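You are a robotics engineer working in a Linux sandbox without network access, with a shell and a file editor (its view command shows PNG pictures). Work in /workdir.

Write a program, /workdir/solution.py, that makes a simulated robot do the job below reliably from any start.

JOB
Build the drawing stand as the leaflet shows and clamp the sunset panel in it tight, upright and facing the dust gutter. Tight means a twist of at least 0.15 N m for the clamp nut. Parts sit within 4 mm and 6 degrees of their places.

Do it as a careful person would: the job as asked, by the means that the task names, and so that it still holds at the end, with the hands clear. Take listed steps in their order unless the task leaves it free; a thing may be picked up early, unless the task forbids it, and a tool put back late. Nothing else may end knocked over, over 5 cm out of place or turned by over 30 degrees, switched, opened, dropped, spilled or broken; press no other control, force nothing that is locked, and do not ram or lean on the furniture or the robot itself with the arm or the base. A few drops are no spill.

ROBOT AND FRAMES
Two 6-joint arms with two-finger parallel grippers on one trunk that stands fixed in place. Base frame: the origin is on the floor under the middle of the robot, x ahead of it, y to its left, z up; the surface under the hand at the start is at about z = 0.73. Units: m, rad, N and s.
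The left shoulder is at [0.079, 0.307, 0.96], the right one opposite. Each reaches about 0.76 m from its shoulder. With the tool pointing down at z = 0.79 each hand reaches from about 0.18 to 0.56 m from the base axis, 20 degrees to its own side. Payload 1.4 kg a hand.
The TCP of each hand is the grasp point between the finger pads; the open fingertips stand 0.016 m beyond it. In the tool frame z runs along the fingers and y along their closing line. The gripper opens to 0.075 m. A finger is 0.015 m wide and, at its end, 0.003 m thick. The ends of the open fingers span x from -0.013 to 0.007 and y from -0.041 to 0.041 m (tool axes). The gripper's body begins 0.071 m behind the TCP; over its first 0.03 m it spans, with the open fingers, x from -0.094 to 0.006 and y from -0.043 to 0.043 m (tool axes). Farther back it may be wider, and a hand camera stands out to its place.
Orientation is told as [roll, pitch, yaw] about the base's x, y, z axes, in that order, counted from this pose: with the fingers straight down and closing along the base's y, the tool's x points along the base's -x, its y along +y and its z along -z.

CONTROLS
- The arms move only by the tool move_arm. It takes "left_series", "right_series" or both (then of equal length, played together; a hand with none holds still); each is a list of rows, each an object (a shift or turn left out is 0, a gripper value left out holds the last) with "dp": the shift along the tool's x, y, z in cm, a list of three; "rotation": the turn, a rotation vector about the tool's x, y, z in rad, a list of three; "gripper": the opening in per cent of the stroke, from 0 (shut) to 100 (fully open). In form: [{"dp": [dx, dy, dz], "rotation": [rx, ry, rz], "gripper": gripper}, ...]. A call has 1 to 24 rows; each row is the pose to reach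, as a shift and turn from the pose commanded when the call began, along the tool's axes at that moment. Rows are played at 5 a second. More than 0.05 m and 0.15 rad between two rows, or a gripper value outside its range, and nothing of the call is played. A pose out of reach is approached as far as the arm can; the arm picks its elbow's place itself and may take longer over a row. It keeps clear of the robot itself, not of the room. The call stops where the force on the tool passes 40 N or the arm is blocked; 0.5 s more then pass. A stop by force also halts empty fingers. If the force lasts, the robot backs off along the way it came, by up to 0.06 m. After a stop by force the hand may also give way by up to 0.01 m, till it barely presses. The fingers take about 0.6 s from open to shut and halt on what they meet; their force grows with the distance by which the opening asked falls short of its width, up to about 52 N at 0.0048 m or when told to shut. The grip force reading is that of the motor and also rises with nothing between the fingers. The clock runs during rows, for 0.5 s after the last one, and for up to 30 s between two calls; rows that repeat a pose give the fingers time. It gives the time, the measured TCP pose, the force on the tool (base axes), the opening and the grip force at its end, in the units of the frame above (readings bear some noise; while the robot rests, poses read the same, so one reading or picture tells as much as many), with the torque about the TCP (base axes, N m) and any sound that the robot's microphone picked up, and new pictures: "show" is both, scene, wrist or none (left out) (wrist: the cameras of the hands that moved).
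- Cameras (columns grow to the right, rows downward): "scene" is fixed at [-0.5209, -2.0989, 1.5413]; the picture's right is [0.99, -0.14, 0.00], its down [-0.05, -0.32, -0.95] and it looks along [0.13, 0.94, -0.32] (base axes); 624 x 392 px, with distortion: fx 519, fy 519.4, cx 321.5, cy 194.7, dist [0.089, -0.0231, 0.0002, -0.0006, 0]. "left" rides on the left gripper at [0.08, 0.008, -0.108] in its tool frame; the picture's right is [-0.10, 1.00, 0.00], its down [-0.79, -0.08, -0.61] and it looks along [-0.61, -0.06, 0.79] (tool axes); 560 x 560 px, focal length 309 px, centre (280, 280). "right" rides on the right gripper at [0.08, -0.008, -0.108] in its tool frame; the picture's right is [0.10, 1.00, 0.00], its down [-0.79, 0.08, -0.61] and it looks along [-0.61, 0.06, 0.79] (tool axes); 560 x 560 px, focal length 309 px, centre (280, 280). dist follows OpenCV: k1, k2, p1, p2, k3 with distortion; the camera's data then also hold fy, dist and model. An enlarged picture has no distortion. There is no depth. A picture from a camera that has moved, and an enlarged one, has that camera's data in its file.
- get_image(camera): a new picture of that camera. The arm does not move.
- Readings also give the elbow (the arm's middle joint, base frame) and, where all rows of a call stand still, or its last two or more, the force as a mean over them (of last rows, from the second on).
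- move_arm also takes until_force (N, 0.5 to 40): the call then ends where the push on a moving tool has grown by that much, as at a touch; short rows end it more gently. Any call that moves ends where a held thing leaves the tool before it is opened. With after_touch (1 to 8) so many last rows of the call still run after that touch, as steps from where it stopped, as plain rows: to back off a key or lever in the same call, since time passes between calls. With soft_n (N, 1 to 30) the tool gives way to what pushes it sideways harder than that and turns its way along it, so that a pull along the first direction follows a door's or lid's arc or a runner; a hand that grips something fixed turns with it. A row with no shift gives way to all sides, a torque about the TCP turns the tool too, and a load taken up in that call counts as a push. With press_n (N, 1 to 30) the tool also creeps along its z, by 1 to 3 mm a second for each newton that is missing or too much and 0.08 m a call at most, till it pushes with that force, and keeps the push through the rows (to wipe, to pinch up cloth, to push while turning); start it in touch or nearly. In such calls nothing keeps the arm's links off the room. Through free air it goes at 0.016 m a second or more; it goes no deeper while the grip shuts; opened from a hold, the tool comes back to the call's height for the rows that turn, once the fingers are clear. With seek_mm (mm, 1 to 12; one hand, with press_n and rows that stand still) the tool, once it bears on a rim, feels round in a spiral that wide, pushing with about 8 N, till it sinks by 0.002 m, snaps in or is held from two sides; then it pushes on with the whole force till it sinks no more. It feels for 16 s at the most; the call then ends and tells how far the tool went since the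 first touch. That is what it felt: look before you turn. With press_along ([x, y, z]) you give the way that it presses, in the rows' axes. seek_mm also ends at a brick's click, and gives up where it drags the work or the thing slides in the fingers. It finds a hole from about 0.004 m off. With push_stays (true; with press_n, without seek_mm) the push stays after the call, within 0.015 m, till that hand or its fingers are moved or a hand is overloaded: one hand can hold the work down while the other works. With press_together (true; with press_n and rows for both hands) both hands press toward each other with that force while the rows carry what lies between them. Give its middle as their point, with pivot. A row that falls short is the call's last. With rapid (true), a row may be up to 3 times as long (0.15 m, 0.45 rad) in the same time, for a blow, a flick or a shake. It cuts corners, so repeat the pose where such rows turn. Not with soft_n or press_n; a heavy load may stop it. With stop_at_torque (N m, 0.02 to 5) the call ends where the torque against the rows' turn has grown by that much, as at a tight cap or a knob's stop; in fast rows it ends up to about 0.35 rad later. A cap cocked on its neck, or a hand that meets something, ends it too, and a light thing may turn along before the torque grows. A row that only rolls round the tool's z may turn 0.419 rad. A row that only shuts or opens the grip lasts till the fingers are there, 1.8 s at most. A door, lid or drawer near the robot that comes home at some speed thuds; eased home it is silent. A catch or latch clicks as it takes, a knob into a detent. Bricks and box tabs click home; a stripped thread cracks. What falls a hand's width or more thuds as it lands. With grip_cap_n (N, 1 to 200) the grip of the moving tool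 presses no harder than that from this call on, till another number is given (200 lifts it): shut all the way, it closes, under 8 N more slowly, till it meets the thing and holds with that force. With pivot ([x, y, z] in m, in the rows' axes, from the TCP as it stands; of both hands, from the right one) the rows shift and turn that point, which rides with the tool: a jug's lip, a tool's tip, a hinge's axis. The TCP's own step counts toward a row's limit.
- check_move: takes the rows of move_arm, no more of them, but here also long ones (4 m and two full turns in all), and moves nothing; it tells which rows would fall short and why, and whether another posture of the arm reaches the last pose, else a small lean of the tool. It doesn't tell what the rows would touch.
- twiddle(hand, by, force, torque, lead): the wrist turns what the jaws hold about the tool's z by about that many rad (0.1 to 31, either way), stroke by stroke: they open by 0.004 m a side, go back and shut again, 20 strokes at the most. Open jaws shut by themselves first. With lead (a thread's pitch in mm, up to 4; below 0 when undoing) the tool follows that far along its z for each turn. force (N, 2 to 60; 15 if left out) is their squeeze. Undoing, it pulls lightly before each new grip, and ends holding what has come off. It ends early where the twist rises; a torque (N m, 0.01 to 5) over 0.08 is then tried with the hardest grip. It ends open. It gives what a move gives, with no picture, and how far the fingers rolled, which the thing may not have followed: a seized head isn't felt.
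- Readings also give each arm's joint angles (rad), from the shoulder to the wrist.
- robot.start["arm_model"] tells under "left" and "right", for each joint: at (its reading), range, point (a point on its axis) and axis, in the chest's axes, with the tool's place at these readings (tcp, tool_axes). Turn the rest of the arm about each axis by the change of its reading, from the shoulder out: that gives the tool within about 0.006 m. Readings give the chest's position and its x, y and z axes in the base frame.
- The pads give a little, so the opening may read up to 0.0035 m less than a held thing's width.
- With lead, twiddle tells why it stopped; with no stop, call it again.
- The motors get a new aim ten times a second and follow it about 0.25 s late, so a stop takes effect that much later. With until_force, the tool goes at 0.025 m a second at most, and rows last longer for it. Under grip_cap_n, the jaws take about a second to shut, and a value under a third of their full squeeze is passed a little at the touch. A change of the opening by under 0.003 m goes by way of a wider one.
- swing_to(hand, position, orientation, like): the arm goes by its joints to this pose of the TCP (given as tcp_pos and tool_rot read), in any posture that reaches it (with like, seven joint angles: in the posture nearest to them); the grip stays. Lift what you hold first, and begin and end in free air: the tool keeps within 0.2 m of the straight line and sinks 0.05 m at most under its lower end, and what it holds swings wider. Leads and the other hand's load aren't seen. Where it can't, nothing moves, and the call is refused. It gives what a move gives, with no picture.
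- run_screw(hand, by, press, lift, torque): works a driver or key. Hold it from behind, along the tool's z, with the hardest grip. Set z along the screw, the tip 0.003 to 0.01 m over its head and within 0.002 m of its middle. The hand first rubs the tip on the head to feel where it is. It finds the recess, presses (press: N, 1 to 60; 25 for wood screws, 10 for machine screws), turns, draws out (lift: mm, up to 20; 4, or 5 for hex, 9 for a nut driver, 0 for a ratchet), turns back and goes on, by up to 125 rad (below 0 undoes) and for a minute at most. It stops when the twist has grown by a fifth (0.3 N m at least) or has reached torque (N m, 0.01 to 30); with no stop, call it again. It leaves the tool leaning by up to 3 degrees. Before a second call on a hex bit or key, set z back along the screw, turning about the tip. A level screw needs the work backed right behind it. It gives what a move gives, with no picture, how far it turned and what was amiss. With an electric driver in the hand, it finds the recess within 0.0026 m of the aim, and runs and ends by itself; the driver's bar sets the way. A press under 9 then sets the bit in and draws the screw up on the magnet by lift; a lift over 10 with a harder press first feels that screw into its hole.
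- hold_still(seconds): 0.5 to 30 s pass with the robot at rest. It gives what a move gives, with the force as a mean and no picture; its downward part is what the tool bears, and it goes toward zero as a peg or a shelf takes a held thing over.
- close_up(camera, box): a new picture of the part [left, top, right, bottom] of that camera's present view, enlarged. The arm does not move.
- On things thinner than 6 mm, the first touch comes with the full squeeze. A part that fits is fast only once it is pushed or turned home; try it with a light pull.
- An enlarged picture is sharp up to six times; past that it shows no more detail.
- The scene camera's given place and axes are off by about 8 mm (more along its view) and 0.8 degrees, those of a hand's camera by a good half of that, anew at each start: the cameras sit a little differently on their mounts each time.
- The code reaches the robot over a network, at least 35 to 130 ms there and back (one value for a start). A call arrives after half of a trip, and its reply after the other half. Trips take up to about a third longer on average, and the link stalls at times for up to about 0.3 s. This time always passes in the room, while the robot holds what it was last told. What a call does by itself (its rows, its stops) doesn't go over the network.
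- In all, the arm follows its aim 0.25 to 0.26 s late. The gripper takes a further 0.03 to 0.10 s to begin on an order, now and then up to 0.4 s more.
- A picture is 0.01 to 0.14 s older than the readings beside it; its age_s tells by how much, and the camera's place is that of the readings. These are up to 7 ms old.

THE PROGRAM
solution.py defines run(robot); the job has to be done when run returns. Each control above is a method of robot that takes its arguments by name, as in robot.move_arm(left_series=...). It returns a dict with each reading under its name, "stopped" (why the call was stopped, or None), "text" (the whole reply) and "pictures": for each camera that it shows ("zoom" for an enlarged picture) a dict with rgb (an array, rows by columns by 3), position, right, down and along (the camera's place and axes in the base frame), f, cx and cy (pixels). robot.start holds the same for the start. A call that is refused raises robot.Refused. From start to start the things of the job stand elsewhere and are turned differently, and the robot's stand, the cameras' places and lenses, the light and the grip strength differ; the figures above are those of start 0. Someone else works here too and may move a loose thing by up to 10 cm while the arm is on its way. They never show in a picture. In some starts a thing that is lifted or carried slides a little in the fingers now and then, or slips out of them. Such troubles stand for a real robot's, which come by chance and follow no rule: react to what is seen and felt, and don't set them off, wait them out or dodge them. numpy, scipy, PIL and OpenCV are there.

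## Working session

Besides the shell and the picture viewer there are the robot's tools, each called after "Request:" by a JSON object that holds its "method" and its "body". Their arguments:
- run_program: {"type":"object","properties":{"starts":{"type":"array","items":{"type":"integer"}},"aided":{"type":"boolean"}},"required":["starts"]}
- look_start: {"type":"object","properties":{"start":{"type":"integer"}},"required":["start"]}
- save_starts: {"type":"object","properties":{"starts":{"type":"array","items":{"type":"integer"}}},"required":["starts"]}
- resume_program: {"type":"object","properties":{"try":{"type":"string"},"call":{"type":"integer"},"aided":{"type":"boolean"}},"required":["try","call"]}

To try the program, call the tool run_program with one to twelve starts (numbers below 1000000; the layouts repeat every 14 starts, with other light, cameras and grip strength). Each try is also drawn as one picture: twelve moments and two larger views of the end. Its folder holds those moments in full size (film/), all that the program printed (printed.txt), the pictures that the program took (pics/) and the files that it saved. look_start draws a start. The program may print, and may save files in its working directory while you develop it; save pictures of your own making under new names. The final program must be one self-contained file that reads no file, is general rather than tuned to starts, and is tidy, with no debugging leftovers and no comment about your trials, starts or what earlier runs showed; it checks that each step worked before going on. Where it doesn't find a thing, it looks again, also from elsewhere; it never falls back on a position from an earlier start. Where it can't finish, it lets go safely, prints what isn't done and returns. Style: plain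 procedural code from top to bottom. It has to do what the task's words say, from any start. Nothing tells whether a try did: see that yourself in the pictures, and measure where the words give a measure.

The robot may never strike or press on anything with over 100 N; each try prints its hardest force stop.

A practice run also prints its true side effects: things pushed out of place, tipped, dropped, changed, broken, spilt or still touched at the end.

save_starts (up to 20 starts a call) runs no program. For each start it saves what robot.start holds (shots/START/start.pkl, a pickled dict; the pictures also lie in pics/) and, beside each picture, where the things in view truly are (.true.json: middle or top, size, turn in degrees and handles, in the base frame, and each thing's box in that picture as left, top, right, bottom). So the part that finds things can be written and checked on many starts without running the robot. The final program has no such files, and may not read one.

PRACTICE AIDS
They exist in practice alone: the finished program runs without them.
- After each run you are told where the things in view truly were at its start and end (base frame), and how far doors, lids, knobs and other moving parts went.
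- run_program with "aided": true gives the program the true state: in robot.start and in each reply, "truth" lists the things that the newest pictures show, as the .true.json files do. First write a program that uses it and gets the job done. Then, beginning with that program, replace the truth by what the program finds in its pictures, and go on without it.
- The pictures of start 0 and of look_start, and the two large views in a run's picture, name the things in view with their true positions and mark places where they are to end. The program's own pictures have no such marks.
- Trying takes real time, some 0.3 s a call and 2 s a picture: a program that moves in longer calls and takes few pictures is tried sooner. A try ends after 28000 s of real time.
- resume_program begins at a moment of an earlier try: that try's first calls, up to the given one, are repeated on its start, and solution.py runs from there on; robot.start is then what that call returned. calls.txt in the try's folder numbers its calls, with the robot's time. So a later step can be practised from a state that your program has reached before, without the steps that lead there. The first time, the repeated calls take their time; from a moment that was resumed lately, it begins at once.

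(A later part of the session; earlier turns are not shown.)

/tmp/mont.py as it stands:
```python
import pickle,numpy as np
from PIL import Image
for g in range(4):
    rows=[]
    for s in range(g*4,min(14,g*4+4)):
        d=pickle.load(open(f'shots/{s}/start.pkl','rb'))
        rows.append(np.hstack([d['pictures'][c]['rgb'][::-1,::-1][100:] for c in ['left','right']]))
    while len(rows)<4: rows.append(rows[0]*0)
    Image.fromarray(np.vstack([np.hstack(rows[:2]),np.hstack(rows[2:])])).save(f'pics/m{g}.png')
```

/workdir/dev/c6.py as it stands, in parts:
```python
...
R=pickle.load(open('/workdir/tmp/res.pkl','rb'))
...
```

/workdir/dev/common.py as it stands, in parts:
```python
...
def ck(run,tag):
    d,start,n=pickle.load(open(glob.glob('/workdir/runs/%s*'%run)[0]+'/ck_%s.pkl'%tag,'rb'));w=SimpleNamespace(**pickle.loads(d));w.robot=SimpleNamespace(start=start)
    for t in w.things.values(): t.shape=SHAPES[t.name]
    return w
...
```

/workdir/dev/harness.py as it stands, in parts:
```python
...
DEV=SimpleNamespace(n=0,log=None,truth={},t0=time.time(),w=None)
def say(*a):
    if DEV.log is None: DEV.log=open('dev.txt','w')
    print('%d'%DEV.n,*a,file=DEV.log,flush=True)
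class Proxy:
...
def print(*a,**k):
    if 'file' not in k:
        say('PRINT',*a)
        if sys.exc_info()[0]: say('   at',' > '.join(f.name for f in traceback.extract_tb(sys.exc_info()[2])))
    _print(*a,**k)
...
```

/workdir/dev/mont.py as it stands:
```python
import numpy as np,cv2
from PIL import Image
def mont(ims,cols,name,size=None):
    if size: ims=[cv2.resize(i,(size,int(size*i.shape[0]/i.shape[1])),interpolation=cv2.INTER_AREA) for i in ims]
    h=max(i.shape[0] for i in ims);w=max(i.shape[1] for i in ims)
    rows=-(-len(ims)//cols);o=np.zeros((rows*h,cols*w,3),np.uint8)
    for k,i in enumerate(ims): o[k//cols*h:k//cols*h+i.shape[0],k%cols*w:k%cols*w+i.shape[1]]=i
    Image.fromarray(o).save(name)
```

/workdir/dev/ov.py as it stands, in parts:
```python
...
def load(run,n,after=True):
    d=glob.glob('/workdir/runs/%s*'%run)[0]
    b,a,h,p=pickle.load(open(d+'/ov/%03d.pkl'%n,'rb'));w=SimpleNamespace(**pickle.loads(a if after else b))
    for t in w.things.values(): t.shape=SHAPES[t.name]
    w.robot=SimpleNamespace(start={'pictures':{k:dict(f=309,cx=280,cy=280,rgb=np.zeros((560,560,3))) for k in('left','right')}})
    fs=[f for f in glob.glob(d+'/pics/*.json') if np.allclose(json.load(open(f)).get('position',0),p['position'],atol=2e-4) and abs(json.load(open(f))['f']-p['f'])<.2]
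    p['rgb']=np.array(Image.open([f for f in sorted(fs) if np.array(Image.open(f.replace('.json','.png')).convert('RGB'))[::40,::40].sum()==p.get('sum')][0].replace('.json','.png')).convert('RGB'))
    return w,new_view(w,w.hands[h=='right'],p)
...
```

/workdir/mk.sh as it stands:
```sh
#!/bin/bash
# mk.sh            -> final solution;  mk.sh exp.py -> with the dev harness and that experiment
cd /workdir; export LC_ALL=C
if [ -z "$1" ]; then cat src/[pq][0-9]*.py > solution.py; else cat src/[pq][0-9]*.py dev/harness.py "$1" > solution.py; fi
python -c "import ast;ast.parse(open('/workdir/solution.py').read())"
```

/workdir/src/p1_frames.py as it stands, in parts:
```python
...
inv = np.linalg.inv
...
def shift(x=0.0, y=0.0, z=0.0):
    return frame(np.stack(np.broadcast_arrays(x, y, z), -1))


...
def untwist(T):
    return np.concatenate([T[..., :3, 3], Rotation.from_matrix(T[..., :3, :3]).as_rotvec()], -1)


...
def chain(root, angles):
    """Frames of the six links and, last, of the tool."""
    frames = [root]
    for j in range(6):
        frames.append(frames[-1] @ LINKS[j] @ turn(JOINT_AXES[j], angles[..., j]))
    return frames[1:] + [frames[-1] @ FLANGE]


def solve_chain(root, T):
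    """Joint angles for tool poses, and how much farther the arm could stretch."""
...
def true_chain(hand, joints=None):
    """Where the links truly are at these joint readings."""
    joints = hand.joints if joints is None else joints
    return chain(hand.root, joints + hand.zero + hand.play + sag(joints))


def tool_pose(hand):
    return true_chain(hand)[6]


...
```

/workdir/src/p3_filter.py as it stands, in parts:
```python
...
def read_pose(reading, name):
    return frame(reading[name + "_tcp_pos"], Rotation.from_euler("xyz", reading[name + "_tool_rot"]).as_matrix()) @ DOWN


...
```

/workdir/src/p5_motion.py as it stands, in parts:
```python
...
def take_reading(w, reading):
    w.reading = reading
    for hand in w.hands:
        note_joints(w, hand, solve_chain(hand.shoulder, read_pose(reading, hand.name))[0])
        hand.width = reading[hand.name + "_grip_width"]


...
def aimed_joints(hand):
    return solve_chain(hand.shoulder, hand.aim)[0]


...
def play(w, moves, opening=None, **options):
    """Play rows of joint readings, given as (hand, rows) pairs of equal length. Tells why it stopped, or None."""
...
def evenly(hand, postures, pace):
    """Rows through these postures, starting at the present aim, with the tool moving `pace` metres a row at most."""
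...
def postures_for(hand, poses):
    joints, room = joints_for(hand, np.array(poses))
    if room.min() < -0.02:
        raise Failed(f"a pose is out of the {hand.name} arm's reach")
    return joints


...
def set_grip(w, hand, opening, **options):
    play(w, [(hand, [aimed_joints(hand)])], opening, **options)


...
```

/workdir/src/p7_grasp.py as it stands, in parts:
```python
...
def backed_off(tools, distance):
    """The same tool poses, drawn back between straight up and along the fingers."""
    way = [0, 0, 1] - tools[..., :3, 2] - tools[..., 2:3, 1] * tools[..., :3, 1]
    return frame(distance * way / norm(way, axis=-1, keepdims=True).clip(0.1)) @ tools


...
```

```bash
cd /workdir && cat > dev/e3.py <<'EOF'
def from_look(robot,run,n):
    start=pickle.load(open('../%s/ck_0.pkl'%run,'rb'))[1]
    w=SimpleNamespace(**pickle.loads(pickle.load(open('../%s/ov/%03d.pkl'%(run,n),'rb'))[1]));w.robot=Proxy(robot);w.robot.start=start
    return w
def chk(w,h,qs):
    rows=[{"dp": (100 * x[:3]).tolist(), "rotation": x[3:].tolist()} for x in untwist(inv(h.aim)@chain(h.shoulder,np.array(qs))[6])]
    return w.robot.check_move(**{h.name+'_series':rows})['text']
def experiment(robot):
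    np.set_printoptions(precision=3)
    w=from_look(robot,'031_start16',492);L,R=w.hands;p=w.things['panel']
    take_reading(w,robot.start);R.aim=read_pose(robot.start,'right');DEV.n=495
    for q in ([-0.212,1.393,-0.976,1.284,1.009,1.324],[-0.221,1.399,-1.023,1.34,1.006,1.306],[-0.221,1.3,-1.023,1.34,1.006,1.306],[-0.221,1.2,-0.7,1.34,1.006,1.306],[-0.221,1.2,-0.7,1.5,1.006,1.306],[-0.221,1.399,-1.15,1.1,1.006,1.306]):
        say(q,chk(w,R,[q])[:400])
    T=tool_pose(R)
    for d in (.02,.04,.045,.05,.055,.06):
        play(w,[(R,[postures_for(R,backed_off(T,d))]*3)])
        say('aim',aimed_joints(R),'is',R.joints)
    say(w.reading['text'])
    for q in ([-.22,1.25,-.85,1.2,1,1.3],[-.22,1.25,-.85,1.3,1,1.3],[-.22,1.25,-.85,1.4,1,1.3],[-.22,1.25,-.85,1.5,1,1.3],[-.22,1.25,-1,1.2,1,1.3],[-.22,1.3,-1.1,1.2,1,1.3],[-.22,1.35,-1.2,1.2,1,1.3]):
        play(w,[(R,evenly(R,[q],.01)+[q])]);say('aim',aimed_joints(R),'is',R.joints)
EOF
./mk.sh dev/e3.py
```

```text
(no output)
```

Request:
{"method": "resume_program", "body": {"try": "031_start16", "call": 495}}

```text
start 16: the program ran to its end; ended at 960 s after 19 calls; force stops 4, the hardest at 40 N; side effects: te panel is still touched; picture: runs/034_start16/film.png
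truly, at the start (base frame, m): stand base middle [0.433, 0.075, 0.761], turned 81.0 degrees; stand post middle [0.419, -0.185, 0.748], turned 180.0 degrees; stand post middle [0.475, -0.185, 0.748], turned 180.0 degrees; head rail middle [0.613, -0.32, 0.761], turned -30.0 degrees; grooved ledge middle [0.604, 0.166, 0.751], turned -70.0 degrees; dust gutter middle [0.547, 0.378, 0.749], turned -25.0 degrees; sunset panel middle [0.611, -0.135, 0.829], turned -90.0 degrees; panel clamp middle [0.38, 0.277, 0.746], turned 112.0 degrees; clamp nut middle [0.339, -0.134, 0.737], turned 119.0 degrees; drawing board middle [0.634, 0.065, 0.734], turned -90.0 degrees
truly, at the end (base frame, m): stand base middle [0.317, -0.099, 0.752], turned -90.0 degrees; stand post middle [0.358, -0.169, 0.835], turned -90.0 degrees; stand post middle [0.357, -0.029, 0.835], turned -89.0 degrees; head rail middle [0.357, -0.1, 0.933], turned 90.0 degrees; grooved ledge middle [0.33, -0.098, 0.772], turned -90.0 degrees; dust gutter middle [0.282, -0.099, 0.765], turned -90.0 degrees; sunset panel middle [0.619, -0.168, 0.904], turned -96.0 degrees; panel clamp middle [0.38, 0.277, 0.746], turned 112.0 degrees; slotted block middle [0.593, -0.135, 0.753], turned -95.0 degrees; drawing board middle [0.634, 0.065, 0.734], turned -90.0 degrees; press nut middle [0.435, 0.5, 0.737], turned -90.0 degrees; rammer middle [0.502, 0.483, 0.756], turned -90.0 degrees; press nut middle [0.435, 0.57, 0.737], turned -90.0 degrees; rammer middle [0.502, 0.535, 0.756], turned -90.0 degrees; rammer middle [0.548, 0.509, 0.756], turned -90.0 degrees; rammer middle [0.502, 0.587, 0.756], turned -90.0 degrees
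```

```bash
cd /workdir && cut -c1-420 runs/034_start16/dev.txt | grep -v "^left"
```

```text
496 [-0.212, 1.393, -0.976, 1.284, 1.009, 1.324] every row is in reach
497 [-0.221, 1.399, -1.023, 1.34, 1.006, 1.306] every row is in reach
498 [-0.221, 1.3, -1.023, 1.34, 1.006, 1.306] every row is in reach
499 [-0.221, 1.2, -0.7, 1.34, 1.006, 1.306] every row is in reach
500 [-0.221, 1.2, -0.7, 1.5, 1.006, 1.306] every row is in reach
501 [-0.221, 1.399, -1.15, 1.1, 1.006, 1.306] every row is in reach
502  mv r3 p[ 583.7 -235.3  815.8] F[ 5.1 -2.4 -3.4] M[-0.01, -0.04, -0.15] w5.4 g56   
502 aim [-0.192  1.393 -0.908  1.184  1.016  1.359] is [-0.191  1.389 -0.888  1.166  0.997  1.362]
503  mv r3 p[ 583.5 -245.7  834.7] F[-5.   2.1 -0.7] M[-0.1, -0.01, -0.05] w5.4 g55   
503 aim [-0.211  1.394 -0.979  1.286  1.011  1.323] is [-0.211  1.374 -0.936  1.251  0.991  1.331]
504  mv r3 p[ 589.  -249.1  836.9] F[-5.8  3.1 -1.7] M[-0.12, -0.23, -0.05] w5.4 g56   
504 aim [-0.215  1.397 -1.001  1.315  1.01   1.314] is [-0.214  1.383 -0.969  1.242  0.987  1.325]
505  mv r3 p[ 592.3 -252.   840.7] F[-6.5  4.1 -1.3] M[-0.15, -0.37, -0.04] w5.4 g56   
505 aim [-0.22   1.401 -1.026  1.344  1.009  1.305] is [-0.218  1.381 -0.983  1.234  0.986  1.317]
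506  mv r3 p[ 595.3 -255.2  844.6] F[-7.5  3.8 -0.7] M[-0.2, -0.48, -0.02] w5.4 g56   
506 aim [-0.225  1.407 -1.054  1.374  1.007  1.296] is [-0.223  1.384 -1.006  1.236  0.986  1.306]
507  mv r3 p[ 599.  -258.6  848.3] F[-6.6  3.5 -1.4] M[-0.22, -0.62, -0.02] w5.4 g57   
507 aim [-0.23   1.415 -1.086  1.407  1.006  1.287] is [-0.228  1.377 -1.01   1.217  0.985  1.299]
507 time_s: 946.1
right_tcp_pos: [0.599, -0.2586, 0.8483]
right_tool_rot: [0.365, 0.937, -1.347]
right_force: [-6.6, 3.5, -1.4]
right_mean force: [-7.58, 4.61, -1.47]
right_moment: [-0.22, -0.62, -0.02]
right_grip_width: 0.0054
right_gripper_force: 56.6
right_joint angles: [-0.227, 1.379, 0.0, 0.557, 1.22, 0.586, 1.299]
right_elbow: [0.3321, -0.3629, 1.0099]
right joints allow a turn about the tool's z of: [0.698, 0.0]
chest position: [0.0001, 0.0002, 0.9599]
chest axes: [[1.0, 0.0, 0.0], [0.0, 1.0, 0.0], [0.0, 0.0, 1.0]]
508  mv r6 p[ 601.  -258.7  838.9] F[ 4.7 -1.4 -2.3] M[-0.17, -0.06, 0.05] w5.4 g56  stopped in row 2 (right hand): the force on the tool passed its limit at 40 N (the readings are from after the stop); the commanded pose is now the measured one stops so far: 1, the hardest at 40 N | stopped in row 2 (right hand): the force on the tool passed its limit at 40 N (the readings are from after the stop); the commanded pos
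508 aim [-0.225  1.389 -1.008  1.182  0.967  1.286] is [-0.225  1.389 -1.008  1.182  0.967  1.286]
509  mv r7 p[ 580.7 -252.1  871.3] F[ 4.3 -0.8 -4.4] M[-0.16, -0.23, -0.01] w5.4 g56   stops so far: 1, the hardest at 40 N
509 aim [-0.22  1.25 -0.85  1.3   1.    1.3 ] is [-0.222  1.271 -0.886  1.281  0.976  1.293]
510  mv r5 p[ 576.6 -250.4  876.1] F[ 0.   0.7 -1.9] M[-0.28, -0.53, 0.02] w5.4 g56   stops so far: 1, the hardest at 40 N
510 aim [-0.22  1.25 -0.85  1.4   1.    1.3 ] is [-0.221  1.25  -0.86   1.297  0.978  1.303]
511  mv r5 p[ 572.2 -249.7  874.8] F[ 2.1  1.3 -4.7] M[-0.38, -0.9, 0.02] w5.4 g56   stops so far: 1, the hardest at 40 N
511 aim [-0.22  1.25 -0.85  1.5   1.    1.3 ] is [-0.222  1.244 -0.84   1.308  0.978  1.299]
512  mv r17 p[ 610.  -259.3  893.5] F[ 3.3 -1.6 -3.8] M[-0.12, -0.01, -0.02] w5.4 g56  stopped in row 17 (right hand): the force on the tool passed its limit at 40 N (the readings are from after the stop); the commanded pose is now the measured one stops so far: 2, the hardest at 40 N | stopped in row 17 (right hand): the force on the tool passed its limit at 40 N (the readings are from after the stop); the commanded
512 aim [-0.222  1.288 -1.027  1.205  0.961  1.29 ] is [-0.222  1.288 -1.027  1.205  0.961  1.29 ]
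513  mv r4 p[ 608.6 -257.2  888.3] F[-3.9  1.1 -5.1] M[0.0, 0.02, -0.05] w5.4 g56  stopped in row 4 (right hand): the force on the tool passed its limit at 40 N (the readings are from after the stop); the commanded pose is now the measured one stops so far: 3, the hardest at 40 N | stopped in row 4 (right hand): the force on the tool passed its limit at 40 N (the readings are from after the stop); the commanded pose 
513 aim [-0.22   1.3   -1.021  1.205  0.975  1.295] is [-0.22   1.3   -1.021  1.205  0.975  1.295]
514  mv r6 p[ 621.  -261.1  895.5] F[ 5.5 -2.  -2.7] M[-0.13, 0.05, -0.03] w5.4 g56  stopped in row 6 (right hand): the force on the tool passed its limit at 40 N (the readings are from after the stop); the commanded pose is now the measured one stops so far: 4, the hardest at 40 N | stopped in row 6 (right hand): the force on the tool passed its limit at 40 N (the readings are from after the stop); the commanded pos
514 aim [-0.22   1.279 -1.016  1.117  0.959  1.301] is [-0.22   1.279 -1.016  1.117  0.959  1.301]
514 END real 22s
```

```bash
cd /workdir && python - <<'EOF'
s=open('dev/e3.py').read()
s=s[:s.index('    for q in ([-0.212')]+'''    def go(q):
        q=np.array(q);s=play(w,[(R,evenly(R,[q],.012)+[q])]);say('aim',q,'lag',q-R.joints,w.reading['right_force'],w.reading['right_moment'],bool(s))
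    set_grip(w,R,.04)
    for q in ([-.22,1.3,-.8,1.1,1,1.3],[-.22,1.25,-.85,1.2,1,1.3],[-.22,1.25,-.85,1.3,1,1.3],[-.22,1.25,-.85,1.4,1,1.3],[-.22,1.25,-.85,1.2,1,1.3],
      [-.35,1.25,-.85,1.2,1,1.3],[-.35,1.25,-.85,1.4,1,1.3],[-.35,.8,-.85,1.2,1,1.3],[-.35,.8,-.85,1.4,1,1.3],[-.35,.8,-.5,1.4,1,1.3],[-.35,.8,-.85,1.4,.5,1.3],[-.35,.8,-.85,1.4,1,.5],[-.35,.8,-.85,1.4,0,0],
      [-.35,.8,-1.,1.4,0,0],[-.35,.8,-1.1,1.4,0,0],[-.35,.8,-1.1,.7,0,0],[-.35,.8,-1.2,.7,0,0]): go(q)
'''
open('dev/e3.py','w').write(s)
EOF
./mk.sh dev/e3.py
```

```text
(no output)
```

Request:
{"method": "resume_program", "body": {"try": "031_start16", "call": 495}}

```text
start 16: the program ran to its end; ended at 990 s after 20 calls; force stops 0; side effects: none; picture: runs/035_start16/film.png
truly, at the start (base frame, m): stand base middle [0.433, 0.075, 0.761], turned 81.0 degrees; stand post middle [0.419, -0.185, 0.748], turned 180.0 degrees; stand post middle [0.475, -0.185, 0.748], turned 180.0 degrees; head rail middle [0.613, -0.32, 0.761], turned -30.0 degrees; grooved ledge middle [0.604, 0.166, 0.751], turned -70.0 degrees; dust gutter middle [0.547, 0.378, 0.749], turned -25.0 degrees; sunset panel middle [0.611, -0.135, 0.829], turned -90.0 degrees; panel clamp middle [0.38, 0.277, 0.746], turned 112.0 degrees; clamp nut middle [0.339, -0.134, 0.737], turned 119.0 degrees; drawing board middle [0.634, 0.065, 0.734], turned -90.0 degrees
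truly, at the end (base frame, m): stand base middle [0.317, -0.099, 0.752], turned -90.0 degrees; stand post middle [0.358, -0.169, 0.835], turned -90.0 degrees; stand post middle [0.357, -0.029, 0.835], turned -89.0 degrees; head rail middle [0.357, -0.1, 0.933], turned 90.0 degrees; grooved ledge middle [0.33, -0.098, 0.772], turned -90.0 degrees; dust gutter middle [0.282, -0.099, 0.765], turned -90.0 degrees; sunset panel middle [0.599, -0.135, 0.829], turned -96.0 degrees; panel clamp middle [0.38, 0.277, 0.746], turned 112.0 degrees; press nut middle [0.435, 0.5, 0.737], turned -90.0 degrees; rammer middle [0.502, 0.483, 0.756], turned -90.0 degrees; press nut middle [0.435, 0.57, 0.737], turned -90.0 degrees; rammer middle [0.502, 0.535, 0.756], turned -90.0 degrees; rammer middle [0.548, 0.509, 0.756], turned -90.0 degrees; rammer middle [0.502, 0.587, 0.756], turned -90.0 degrees; rammer holder middle [0.525, 0.535, 0.74], turned -90.0 degrees
```

```bash
cd /workdir && grep -v " mv" runs/035_start16/dev.txt | cut -c1-220
```

```text
497 aim [-0.22  1.3  -0.8   1.1   1.    1.3 ] lag [-0.001 -0.008  0.011 -0.013 -0.001  0.005] [-0.5, -0.3, -0.8] [0.01, -0.02, -0.02] False
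498 aim [-0.22  1.25 -0.85  1.2   1.    1.3 ] lag [-0.002 -0.018  0.022 -0.018 -0.001  0.006] [-0.6, 0.1, -1.6] [0.07, -0.05, -0.01] False
499 aim [-0.22  1.25 -0.85  1.3   1.    1.3 ] lag [-0.002 -0.005  0.011  0.005  0.002 -0.   ] [5.0, -0.9, 0.0] [-0.02, -0.03, -0.03] False
500 aim [-0.22  1.25 -0.85  1.4   1.    1.3 ] lag [-0.002  0.005 -0.014  0.091  0.003 -0.001] [4.9, -0.3, -2.9] [-0.07, -0.4, -0.04] False
501 aim [-0.22  1.25 -0.85  1.2   1.    1.3 ] lag [-0.004  0.007 -0.019  0.006  0.003  0.002] [-0.2, -0.3, -0.4] [0.01, -0.01, -0.01] False
502 aim [-0.35  1.25 -0.85  1.2   1.    1.3 ] lag [-0.002 -0.    -0.001 -0.007  0.007  0.006] [2.2, -0.9, 0.2] [0.0, 0.02, 0.0] False
503 aim [-0.35  1.25 -0.85  1.4   1.    1.3 ] lag [-0.001  0.001  0.     0.079  0.008 -0.002] [2.0, 0.2, -0.8] [-0.15, -0.28, 0.03] False
504 aim [-0.35  0.8  -0.85  1.2   1.    1.3 ] lag [-0.005 -0.006  0.012 -0.013  0.002  0.001] [-2.8, 2.4, -2.2] [-0.01, -0.04, 0.0] False
505 aim [-0.35  0.8  -0.85  1.4   1.    1.3 ] lag [-0.004 -0.001 -0.004  0.027  0.003 -0.003] [4.4, -1.8, 1.3] [-0.06, -0.11, 0.01] False
506 aim [-0.35  0.8  -0.5   1.4   1.    1.3 ] lag [-0.003  0.003 -0.007  0.003  0.007 -0.006] [4.9, -2.6, 0.4] [0.06, 0.03, 0.0] False
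507 aim [-0.35  0.8  -0.85  1.4   0.5   1.3 ] lag [-0.004  0.002 -0.004  0.039 -0.006 -0.002] [-6.1, 2.3, -2.5] [-0.07, -0.18, 0.04] False
509 aim [-0.35  0.8  -0.85  1.4   1.    0.5 ] lag [-0.004 -0.002  0.005  0.024  0.012 -0.007] [-2.2, 2.3, -1.6] [-0.1, -0.11, 0.02] False
511 aim [-0.35  0.8  -0.85  1.4   0.    0.  ] lag [-0.004 -0.005  0.003  0.043 -0.002 -0.006] [3.7, -1.1, 0.8] [-0.05, -0.23, -0.05] False
512 aim [-0.35  0.8  -1.    1.4   0.    0.  ] lag [-0.004  0.001  0.     0.094  0.002 -0.004] [-2.7, 1.5, -3.7] [-0.15, -0.4, 0.01] False
513 aim [-0.35  0.8  -1.1   1.4   0.    0.  ] lag [-0.007 -0.008 -0.005  0.146  0.006 -0.005] [-26.1, 8.9, -22.0] [-0.22, -0.72, -0.01] False
514 aim [-0.35  0.8  -1.1   0.7   0.    0.  ] lag [-0.005  0.003 -0.043  0.15   0.002  0.002] [5.1, -1.8, 1.9] [0.02, 0.05, -0.01] False
515 aim [-0.35  0.8  -1.2   0.7   0.    0.  ] lag [-0.007  0.058 -0.157  0.206  0.003  0.002] [4.5, -1.2, 1.5] [0.01, 0.04, 0.0] False
515 END real 29s
```

```bash
cd /workdir/dev && python -c "
from common import *
np.set_printoptions(precision=3)
w=ck('031_start16',485);R=w.hands[1]
for h in w.hands: print(untwist(inv(h.shoulder)@h.root),h.zero)
Q=np.array([[-0.214,1.383,-0.969,1.242,0.987,1.325],[-0.228,1.377,-1.01,1.217,0.985,1.299],[-0.222,1.244,-0.84,1.308,0.978,1.299],[-.346,.805,-.853,1.357,0,0],[-.346,.799,-1,1.306,0,0],[-.343,.808,-1.095,1.254,0,0],[-.345,.797,-1.057,.55,0,0],[-.343,.742,-1.043,.494,0,0],[-.35,.8,-.5,1.4,1,1.3]])
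for dx in (0,.008,.017): 
    q,s=solve_chain(R.shoulder,shift(dx,-.005)@true_chain(R,Q)[6]);print(dx,q[:,3],q[:,2],s*1e3)
"; sed -n 1,30p /workdir/dev/kin.py | head -5; ls /workdir/dev
```

```text
[-0.027  0.001  0.004  0.002 -0.014 -0.   ] [-0.004  0.002  0.007 -0.047  0.039 -0.012]
[ 0.012 -0.001 -0.002  0.009 -0.024  0.   ] [0.006 0.01  0.012 0.093 0.016 0.018]
0 [1.534 1.487 1.566 1.551 1.564 1.464 0.783 0.733 1.564] [-1.331 -1.331 -1.134 -1.059 -1.331 -1.331 -1.331 -1.331 -0.62 ] [-4.77  -6.529  2.489  4.743 -2.463 -5.742 -4.476 -3.493 32.238]
0.008 [1.53  1.482 1.66  1.683 1.556 1.455 0.775 0.724 1.589] [-1.331 -1.331 -1.331 -1.331 -1.331 -1.331 -1.331 -1.331 -0.696] [-12.242 -13.949  -4.948  -1.832  -8.738 -11.867 -10.64   -9.449  25.724]
0.017 [1.524 1.476 1.654 1.675 1.547 1.446 0.765 0.715 1.625] [-1.331 -1.331 -1.331 -1.331 -1.331 -1.331 -1.331 -1.331 -0.796] [-20.664 -22.316 -13.332  -9.275 -15.853 -18.817 -17.631 -16.212  18.354]
import numpy as np, time, pickle, os, math
from scipy.spatial.transform import Rotation as Rot
from PIL import Image
R0=np.diag([-1.,1.,-1.])
def rpy2R(r): return Rot.from_euler('xyz',r).as_matrix()@R0
c1.py
c2.py
c3.py
c4.py
c5.py
c6.py
common.py
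crop.py
e1.py
e2.py
e3.py
ed.py
harness.py
kin.py
lg.py
lib0.py
maps.py
models0.py
mont.py
ov.py
pm.py
st.py
t1.py
t_carry.py
t_col.py
t_col2.py
t_find.py
t_gamma.py
t_panel.py
t_plan.py
t_rel.py
t_see.py
t_sv.py
t_sv2.py
t_track.py
t_w.py
vis0.py
x.py
```

```bash
cd /workdir/dev && python -c "
from common import *
from scipy.optimize import least_squares
np.set_printoptions(precision=3)
w=ck('031_start16',485);R=w.hands[1]
Q=np.array([[-0.214,1.383,-0.969,1.242,0.987,1.325],[-0.228,1.377,-1.01,1.217,0.985,1.299],[-0.222,1.244,-0.84,1.308,0.978,1.299],[-.218,1.245,-.836,1.309,1,1.3],[-.349,1.249,-.85,1.321,1,1.3],[-.346,.801,-.846,1.373,1,1.3],[-.346,.805,-.853,1.357,0,0],[-.346,.799,-1,1.306,0,0],[-.343,.808,-1.095,1.254,0,0],[-.345,.797,-1.057,.55,0,0],[-.343,.742,-1.043,.494,0,0],[-.35,.8,-.5,1.4,1,1.3]])
for dx in (-.005,-.01,-.015): 
    q,s=solve_chain(R.shoulder,shift(dx,0)@true_chain(R,Q)[6]);print(dx,q[:,3],s*1e3)
f=lambda p:solve_chain(R.shoulder,shift(p[0],0,p[1])@chain(R.shoulder,Q)[6])
r=least_squares(lambda p:f(p)[0][:9,3]+p[2]-1.54,[0,0,.1]);print(r.x,r.fun,f(r.x)[1],f(r.x)[0][:,3]+r.x[2])
f=lambda p:solve_chain(R.shoulder,shift(p[0],0,p[1])@true_chain(R,Q)[6])
r=least_squares(lambda p:f(p)[0][:9,3]+p[2]-1.54,[-.01,0,0]);print(r.x,r.fun,f(r.x)[1],f(r.x)[0][:,3]+r.x[2])
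"; sed -n 1,200p c6.py | head -60
```

```text
-0.005 [1.433 1.444 1.462 1.463 1.474 1.51  1.491 1.463 1.471 0.735 0.662 1.522] [ 1.989  0.267  9.218  9.449  8.77  10.584 10.331  2.872 -0.548  0.744  1.541 38.906]
-0.01 [1.362 1.339 1.422 1.424 1.437 1.487 1.458 1.41  1.362 0.659 0.601 1.51 ] [ 6.663  4.908 13.869 14.098 13.106 14.271 14.415  6.761  3.243  4.561  5.222 42.958]
-0.015 [1.314 1.286 1.389 1.391 1.407 1.468 1.431 1.373 1.313 0.616 0.562 1.5  ] [11.331  9.543 18.513 18.741 17.431 17.935 18.482 10.632  7.015  8.358  8.882 46.995]
[ 0.097 -0.158  0.383] [-0.041 -0.094  0.071  0.073  0.044  0.025  0.094 -0.035 -0.137] [-0.102 -0.1   -0.085 -0.085 -0.08  -0.01  -0.017 -0.011 -0.008 -0.008  0.001 -0.011] [1.499 1.446 1.611 1.613 1.584 1.565 1.634 1.505 1.403 0.718 0.59  1.768]
[-0.002 -0.003  0.051] [ 0.027 -0.02  -0.003 -0.002  0.006  0.021  0.008 -0.012 -0.026] [-0.001 -0.003  0.007  0.007  0.006  0.01   0.009  0.002 -0.001 -0.     0.001  0.037] [1.567 1.52  1.537 1.538 1.546 1.561 1.548 1.528 1.514 0.833 0.728 1.572]
from common import *
R=pickle.load(open('/workdir/tmp/res.pkl','rb'))
def table(kind,sel,up,side,label):
    r=R[kind];r=r[sel(r)&(r[:,13]>0)&(r[:,14]>.9)];u=up(r);s=side(r)
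    phi=np.arctan2((r[:,9:12]*s).sum(1),(r[:,9:12]*u).sum(1));e=np.cos(phi)[:,None]*s-np.sin(phi)[:,None]*u
    o=r[:,12]*np.sign((r[:,6:9]*e).sum(1));phi=np.degrees(phi)
    print('%-14s'%label,*['%d:%5.2f'%(a+7,np.median(o[m])) for a in range(-90,180,15) for m in [(phi>a)&(phi<a+15)] if m.sum()>40])
ax=lambda k:(lambda r:np.eye(3)[k]*np.sign(r[:,k:k+1]));Zu=lambda r:np.tile([0,0,1.],(len(r),1))
eq=lambda a,b:abs(abs(a)-b)<.01
for kind,(X_,Y_,Z_) in dict(base=(120,65,30),ledge=(100,18,24),rail=(95,11,22),gutter=(100,17,20),block=(70,35,28),clamp=(25,26.5,22)).items():
    table(kind,lambda r:eq(r[:,1],Y_)&eq(r[:,2],Z_),Zu,ax(1),kind+' top y')
    table(kind,lambda r:eq(r[:,0],X_)&eq(r[:,2],Z_),Zu,ax(0),kind+' top x')
    table(kind,lambda r:eq(r[:,1],Y_)&eq(r[:,2],0),Zu,ax(1),kind+' bot y')
    table(kind,lambda r:eq(r[:,0],X_)&eq(r[:,2],0),Zu,ax(0),kind+' bot x')
    table(kind,lambda r:eq(r[:,0],X_)&eq(r[:,1],Y_),ax(1),ax(0),kind+' vert')
Yu=lambda r:np.tile([0,1.,0],(len(r),1))
table('post',lambda r:eq(r[:,0],13)&(r[:,1]>8.99),Yu,ax(0),'post top')
table('post',lambda r:eq(r[:,0],13)&(r[:,1]<-8.99),Yu,ax(0),'post bot')
table('post',lambda r:eq(r[:,2],75)&(r[:,1]>8.99),Yu,ax(2),'post should')
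table('post',lambda r:eq(r[:,2],95)&(r[:,1]>3.49),Yu,ax(2),'post end')
table('post',lambda r:eq(r[:,0],9)&(r[:,1]>4.99),Yu,ax(0),'tenon')
for y,sg in((-53,1),(-17,-1),(34.5,1),(45.5,-1)): table('base',lambda r:(abs(r[:,1]-y)<.01)&eq(r[:,2],30),Zu,lambda r:sg*Yu(r),'rim %s'%y)
for x,sg in((101,-1),(79.5,-1),(60.5,1)): table('base',lambda r:eq(r[:,0],x)&eq(r[:,2],30),Zu,lambda r:sg*ax(0)(r),'rim x%s'%x)
for z in(0,9): table('board',lambda r:eq(r[:,1],0)&eq(r[:,2],z),Zu,lambda r:-Yu(r),'board %d'%z)
table('board',lambda r:eq(r[:,0],370)&eq(r[:,2],9),Zu,ax(0),'board x')
```

```bash
cd /workdir; ls; wc -l src/*; cat mk.sh
```

```text
dev
mk.sh
pics
runs
shots
solution.py
src
start0
tmp
  155 src/p1_frames.py
  148 src/p2_models.py
  143 src/p3_filter.py
  202 src/p4_edges.py
  264 src/p5_motion.py
  107 src/p6_look.py
  219 src/p6z_find.py
  245 src/p7_grasp.py
  141 src/p8_build.py
  204 src/p9_fit.py
   70 src/q1_nut.py
   55 src/q2_job.py
 1953 total
#!/bin/bash
# mk.sh            -> final solution;  mk.sh exp.py -> with the dev harness and that experiment
cd /workdir; export LC_ALL=C
if [ -z "$1" ]; then cat src/[pq][0-9]*.py > solution.py; else cat src/[pq][0-9]*.py dev/harness.py "$1" > solution.py; fi
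python -c "import ast;ast.parse(open('/workdir/solution.py').read())"
```

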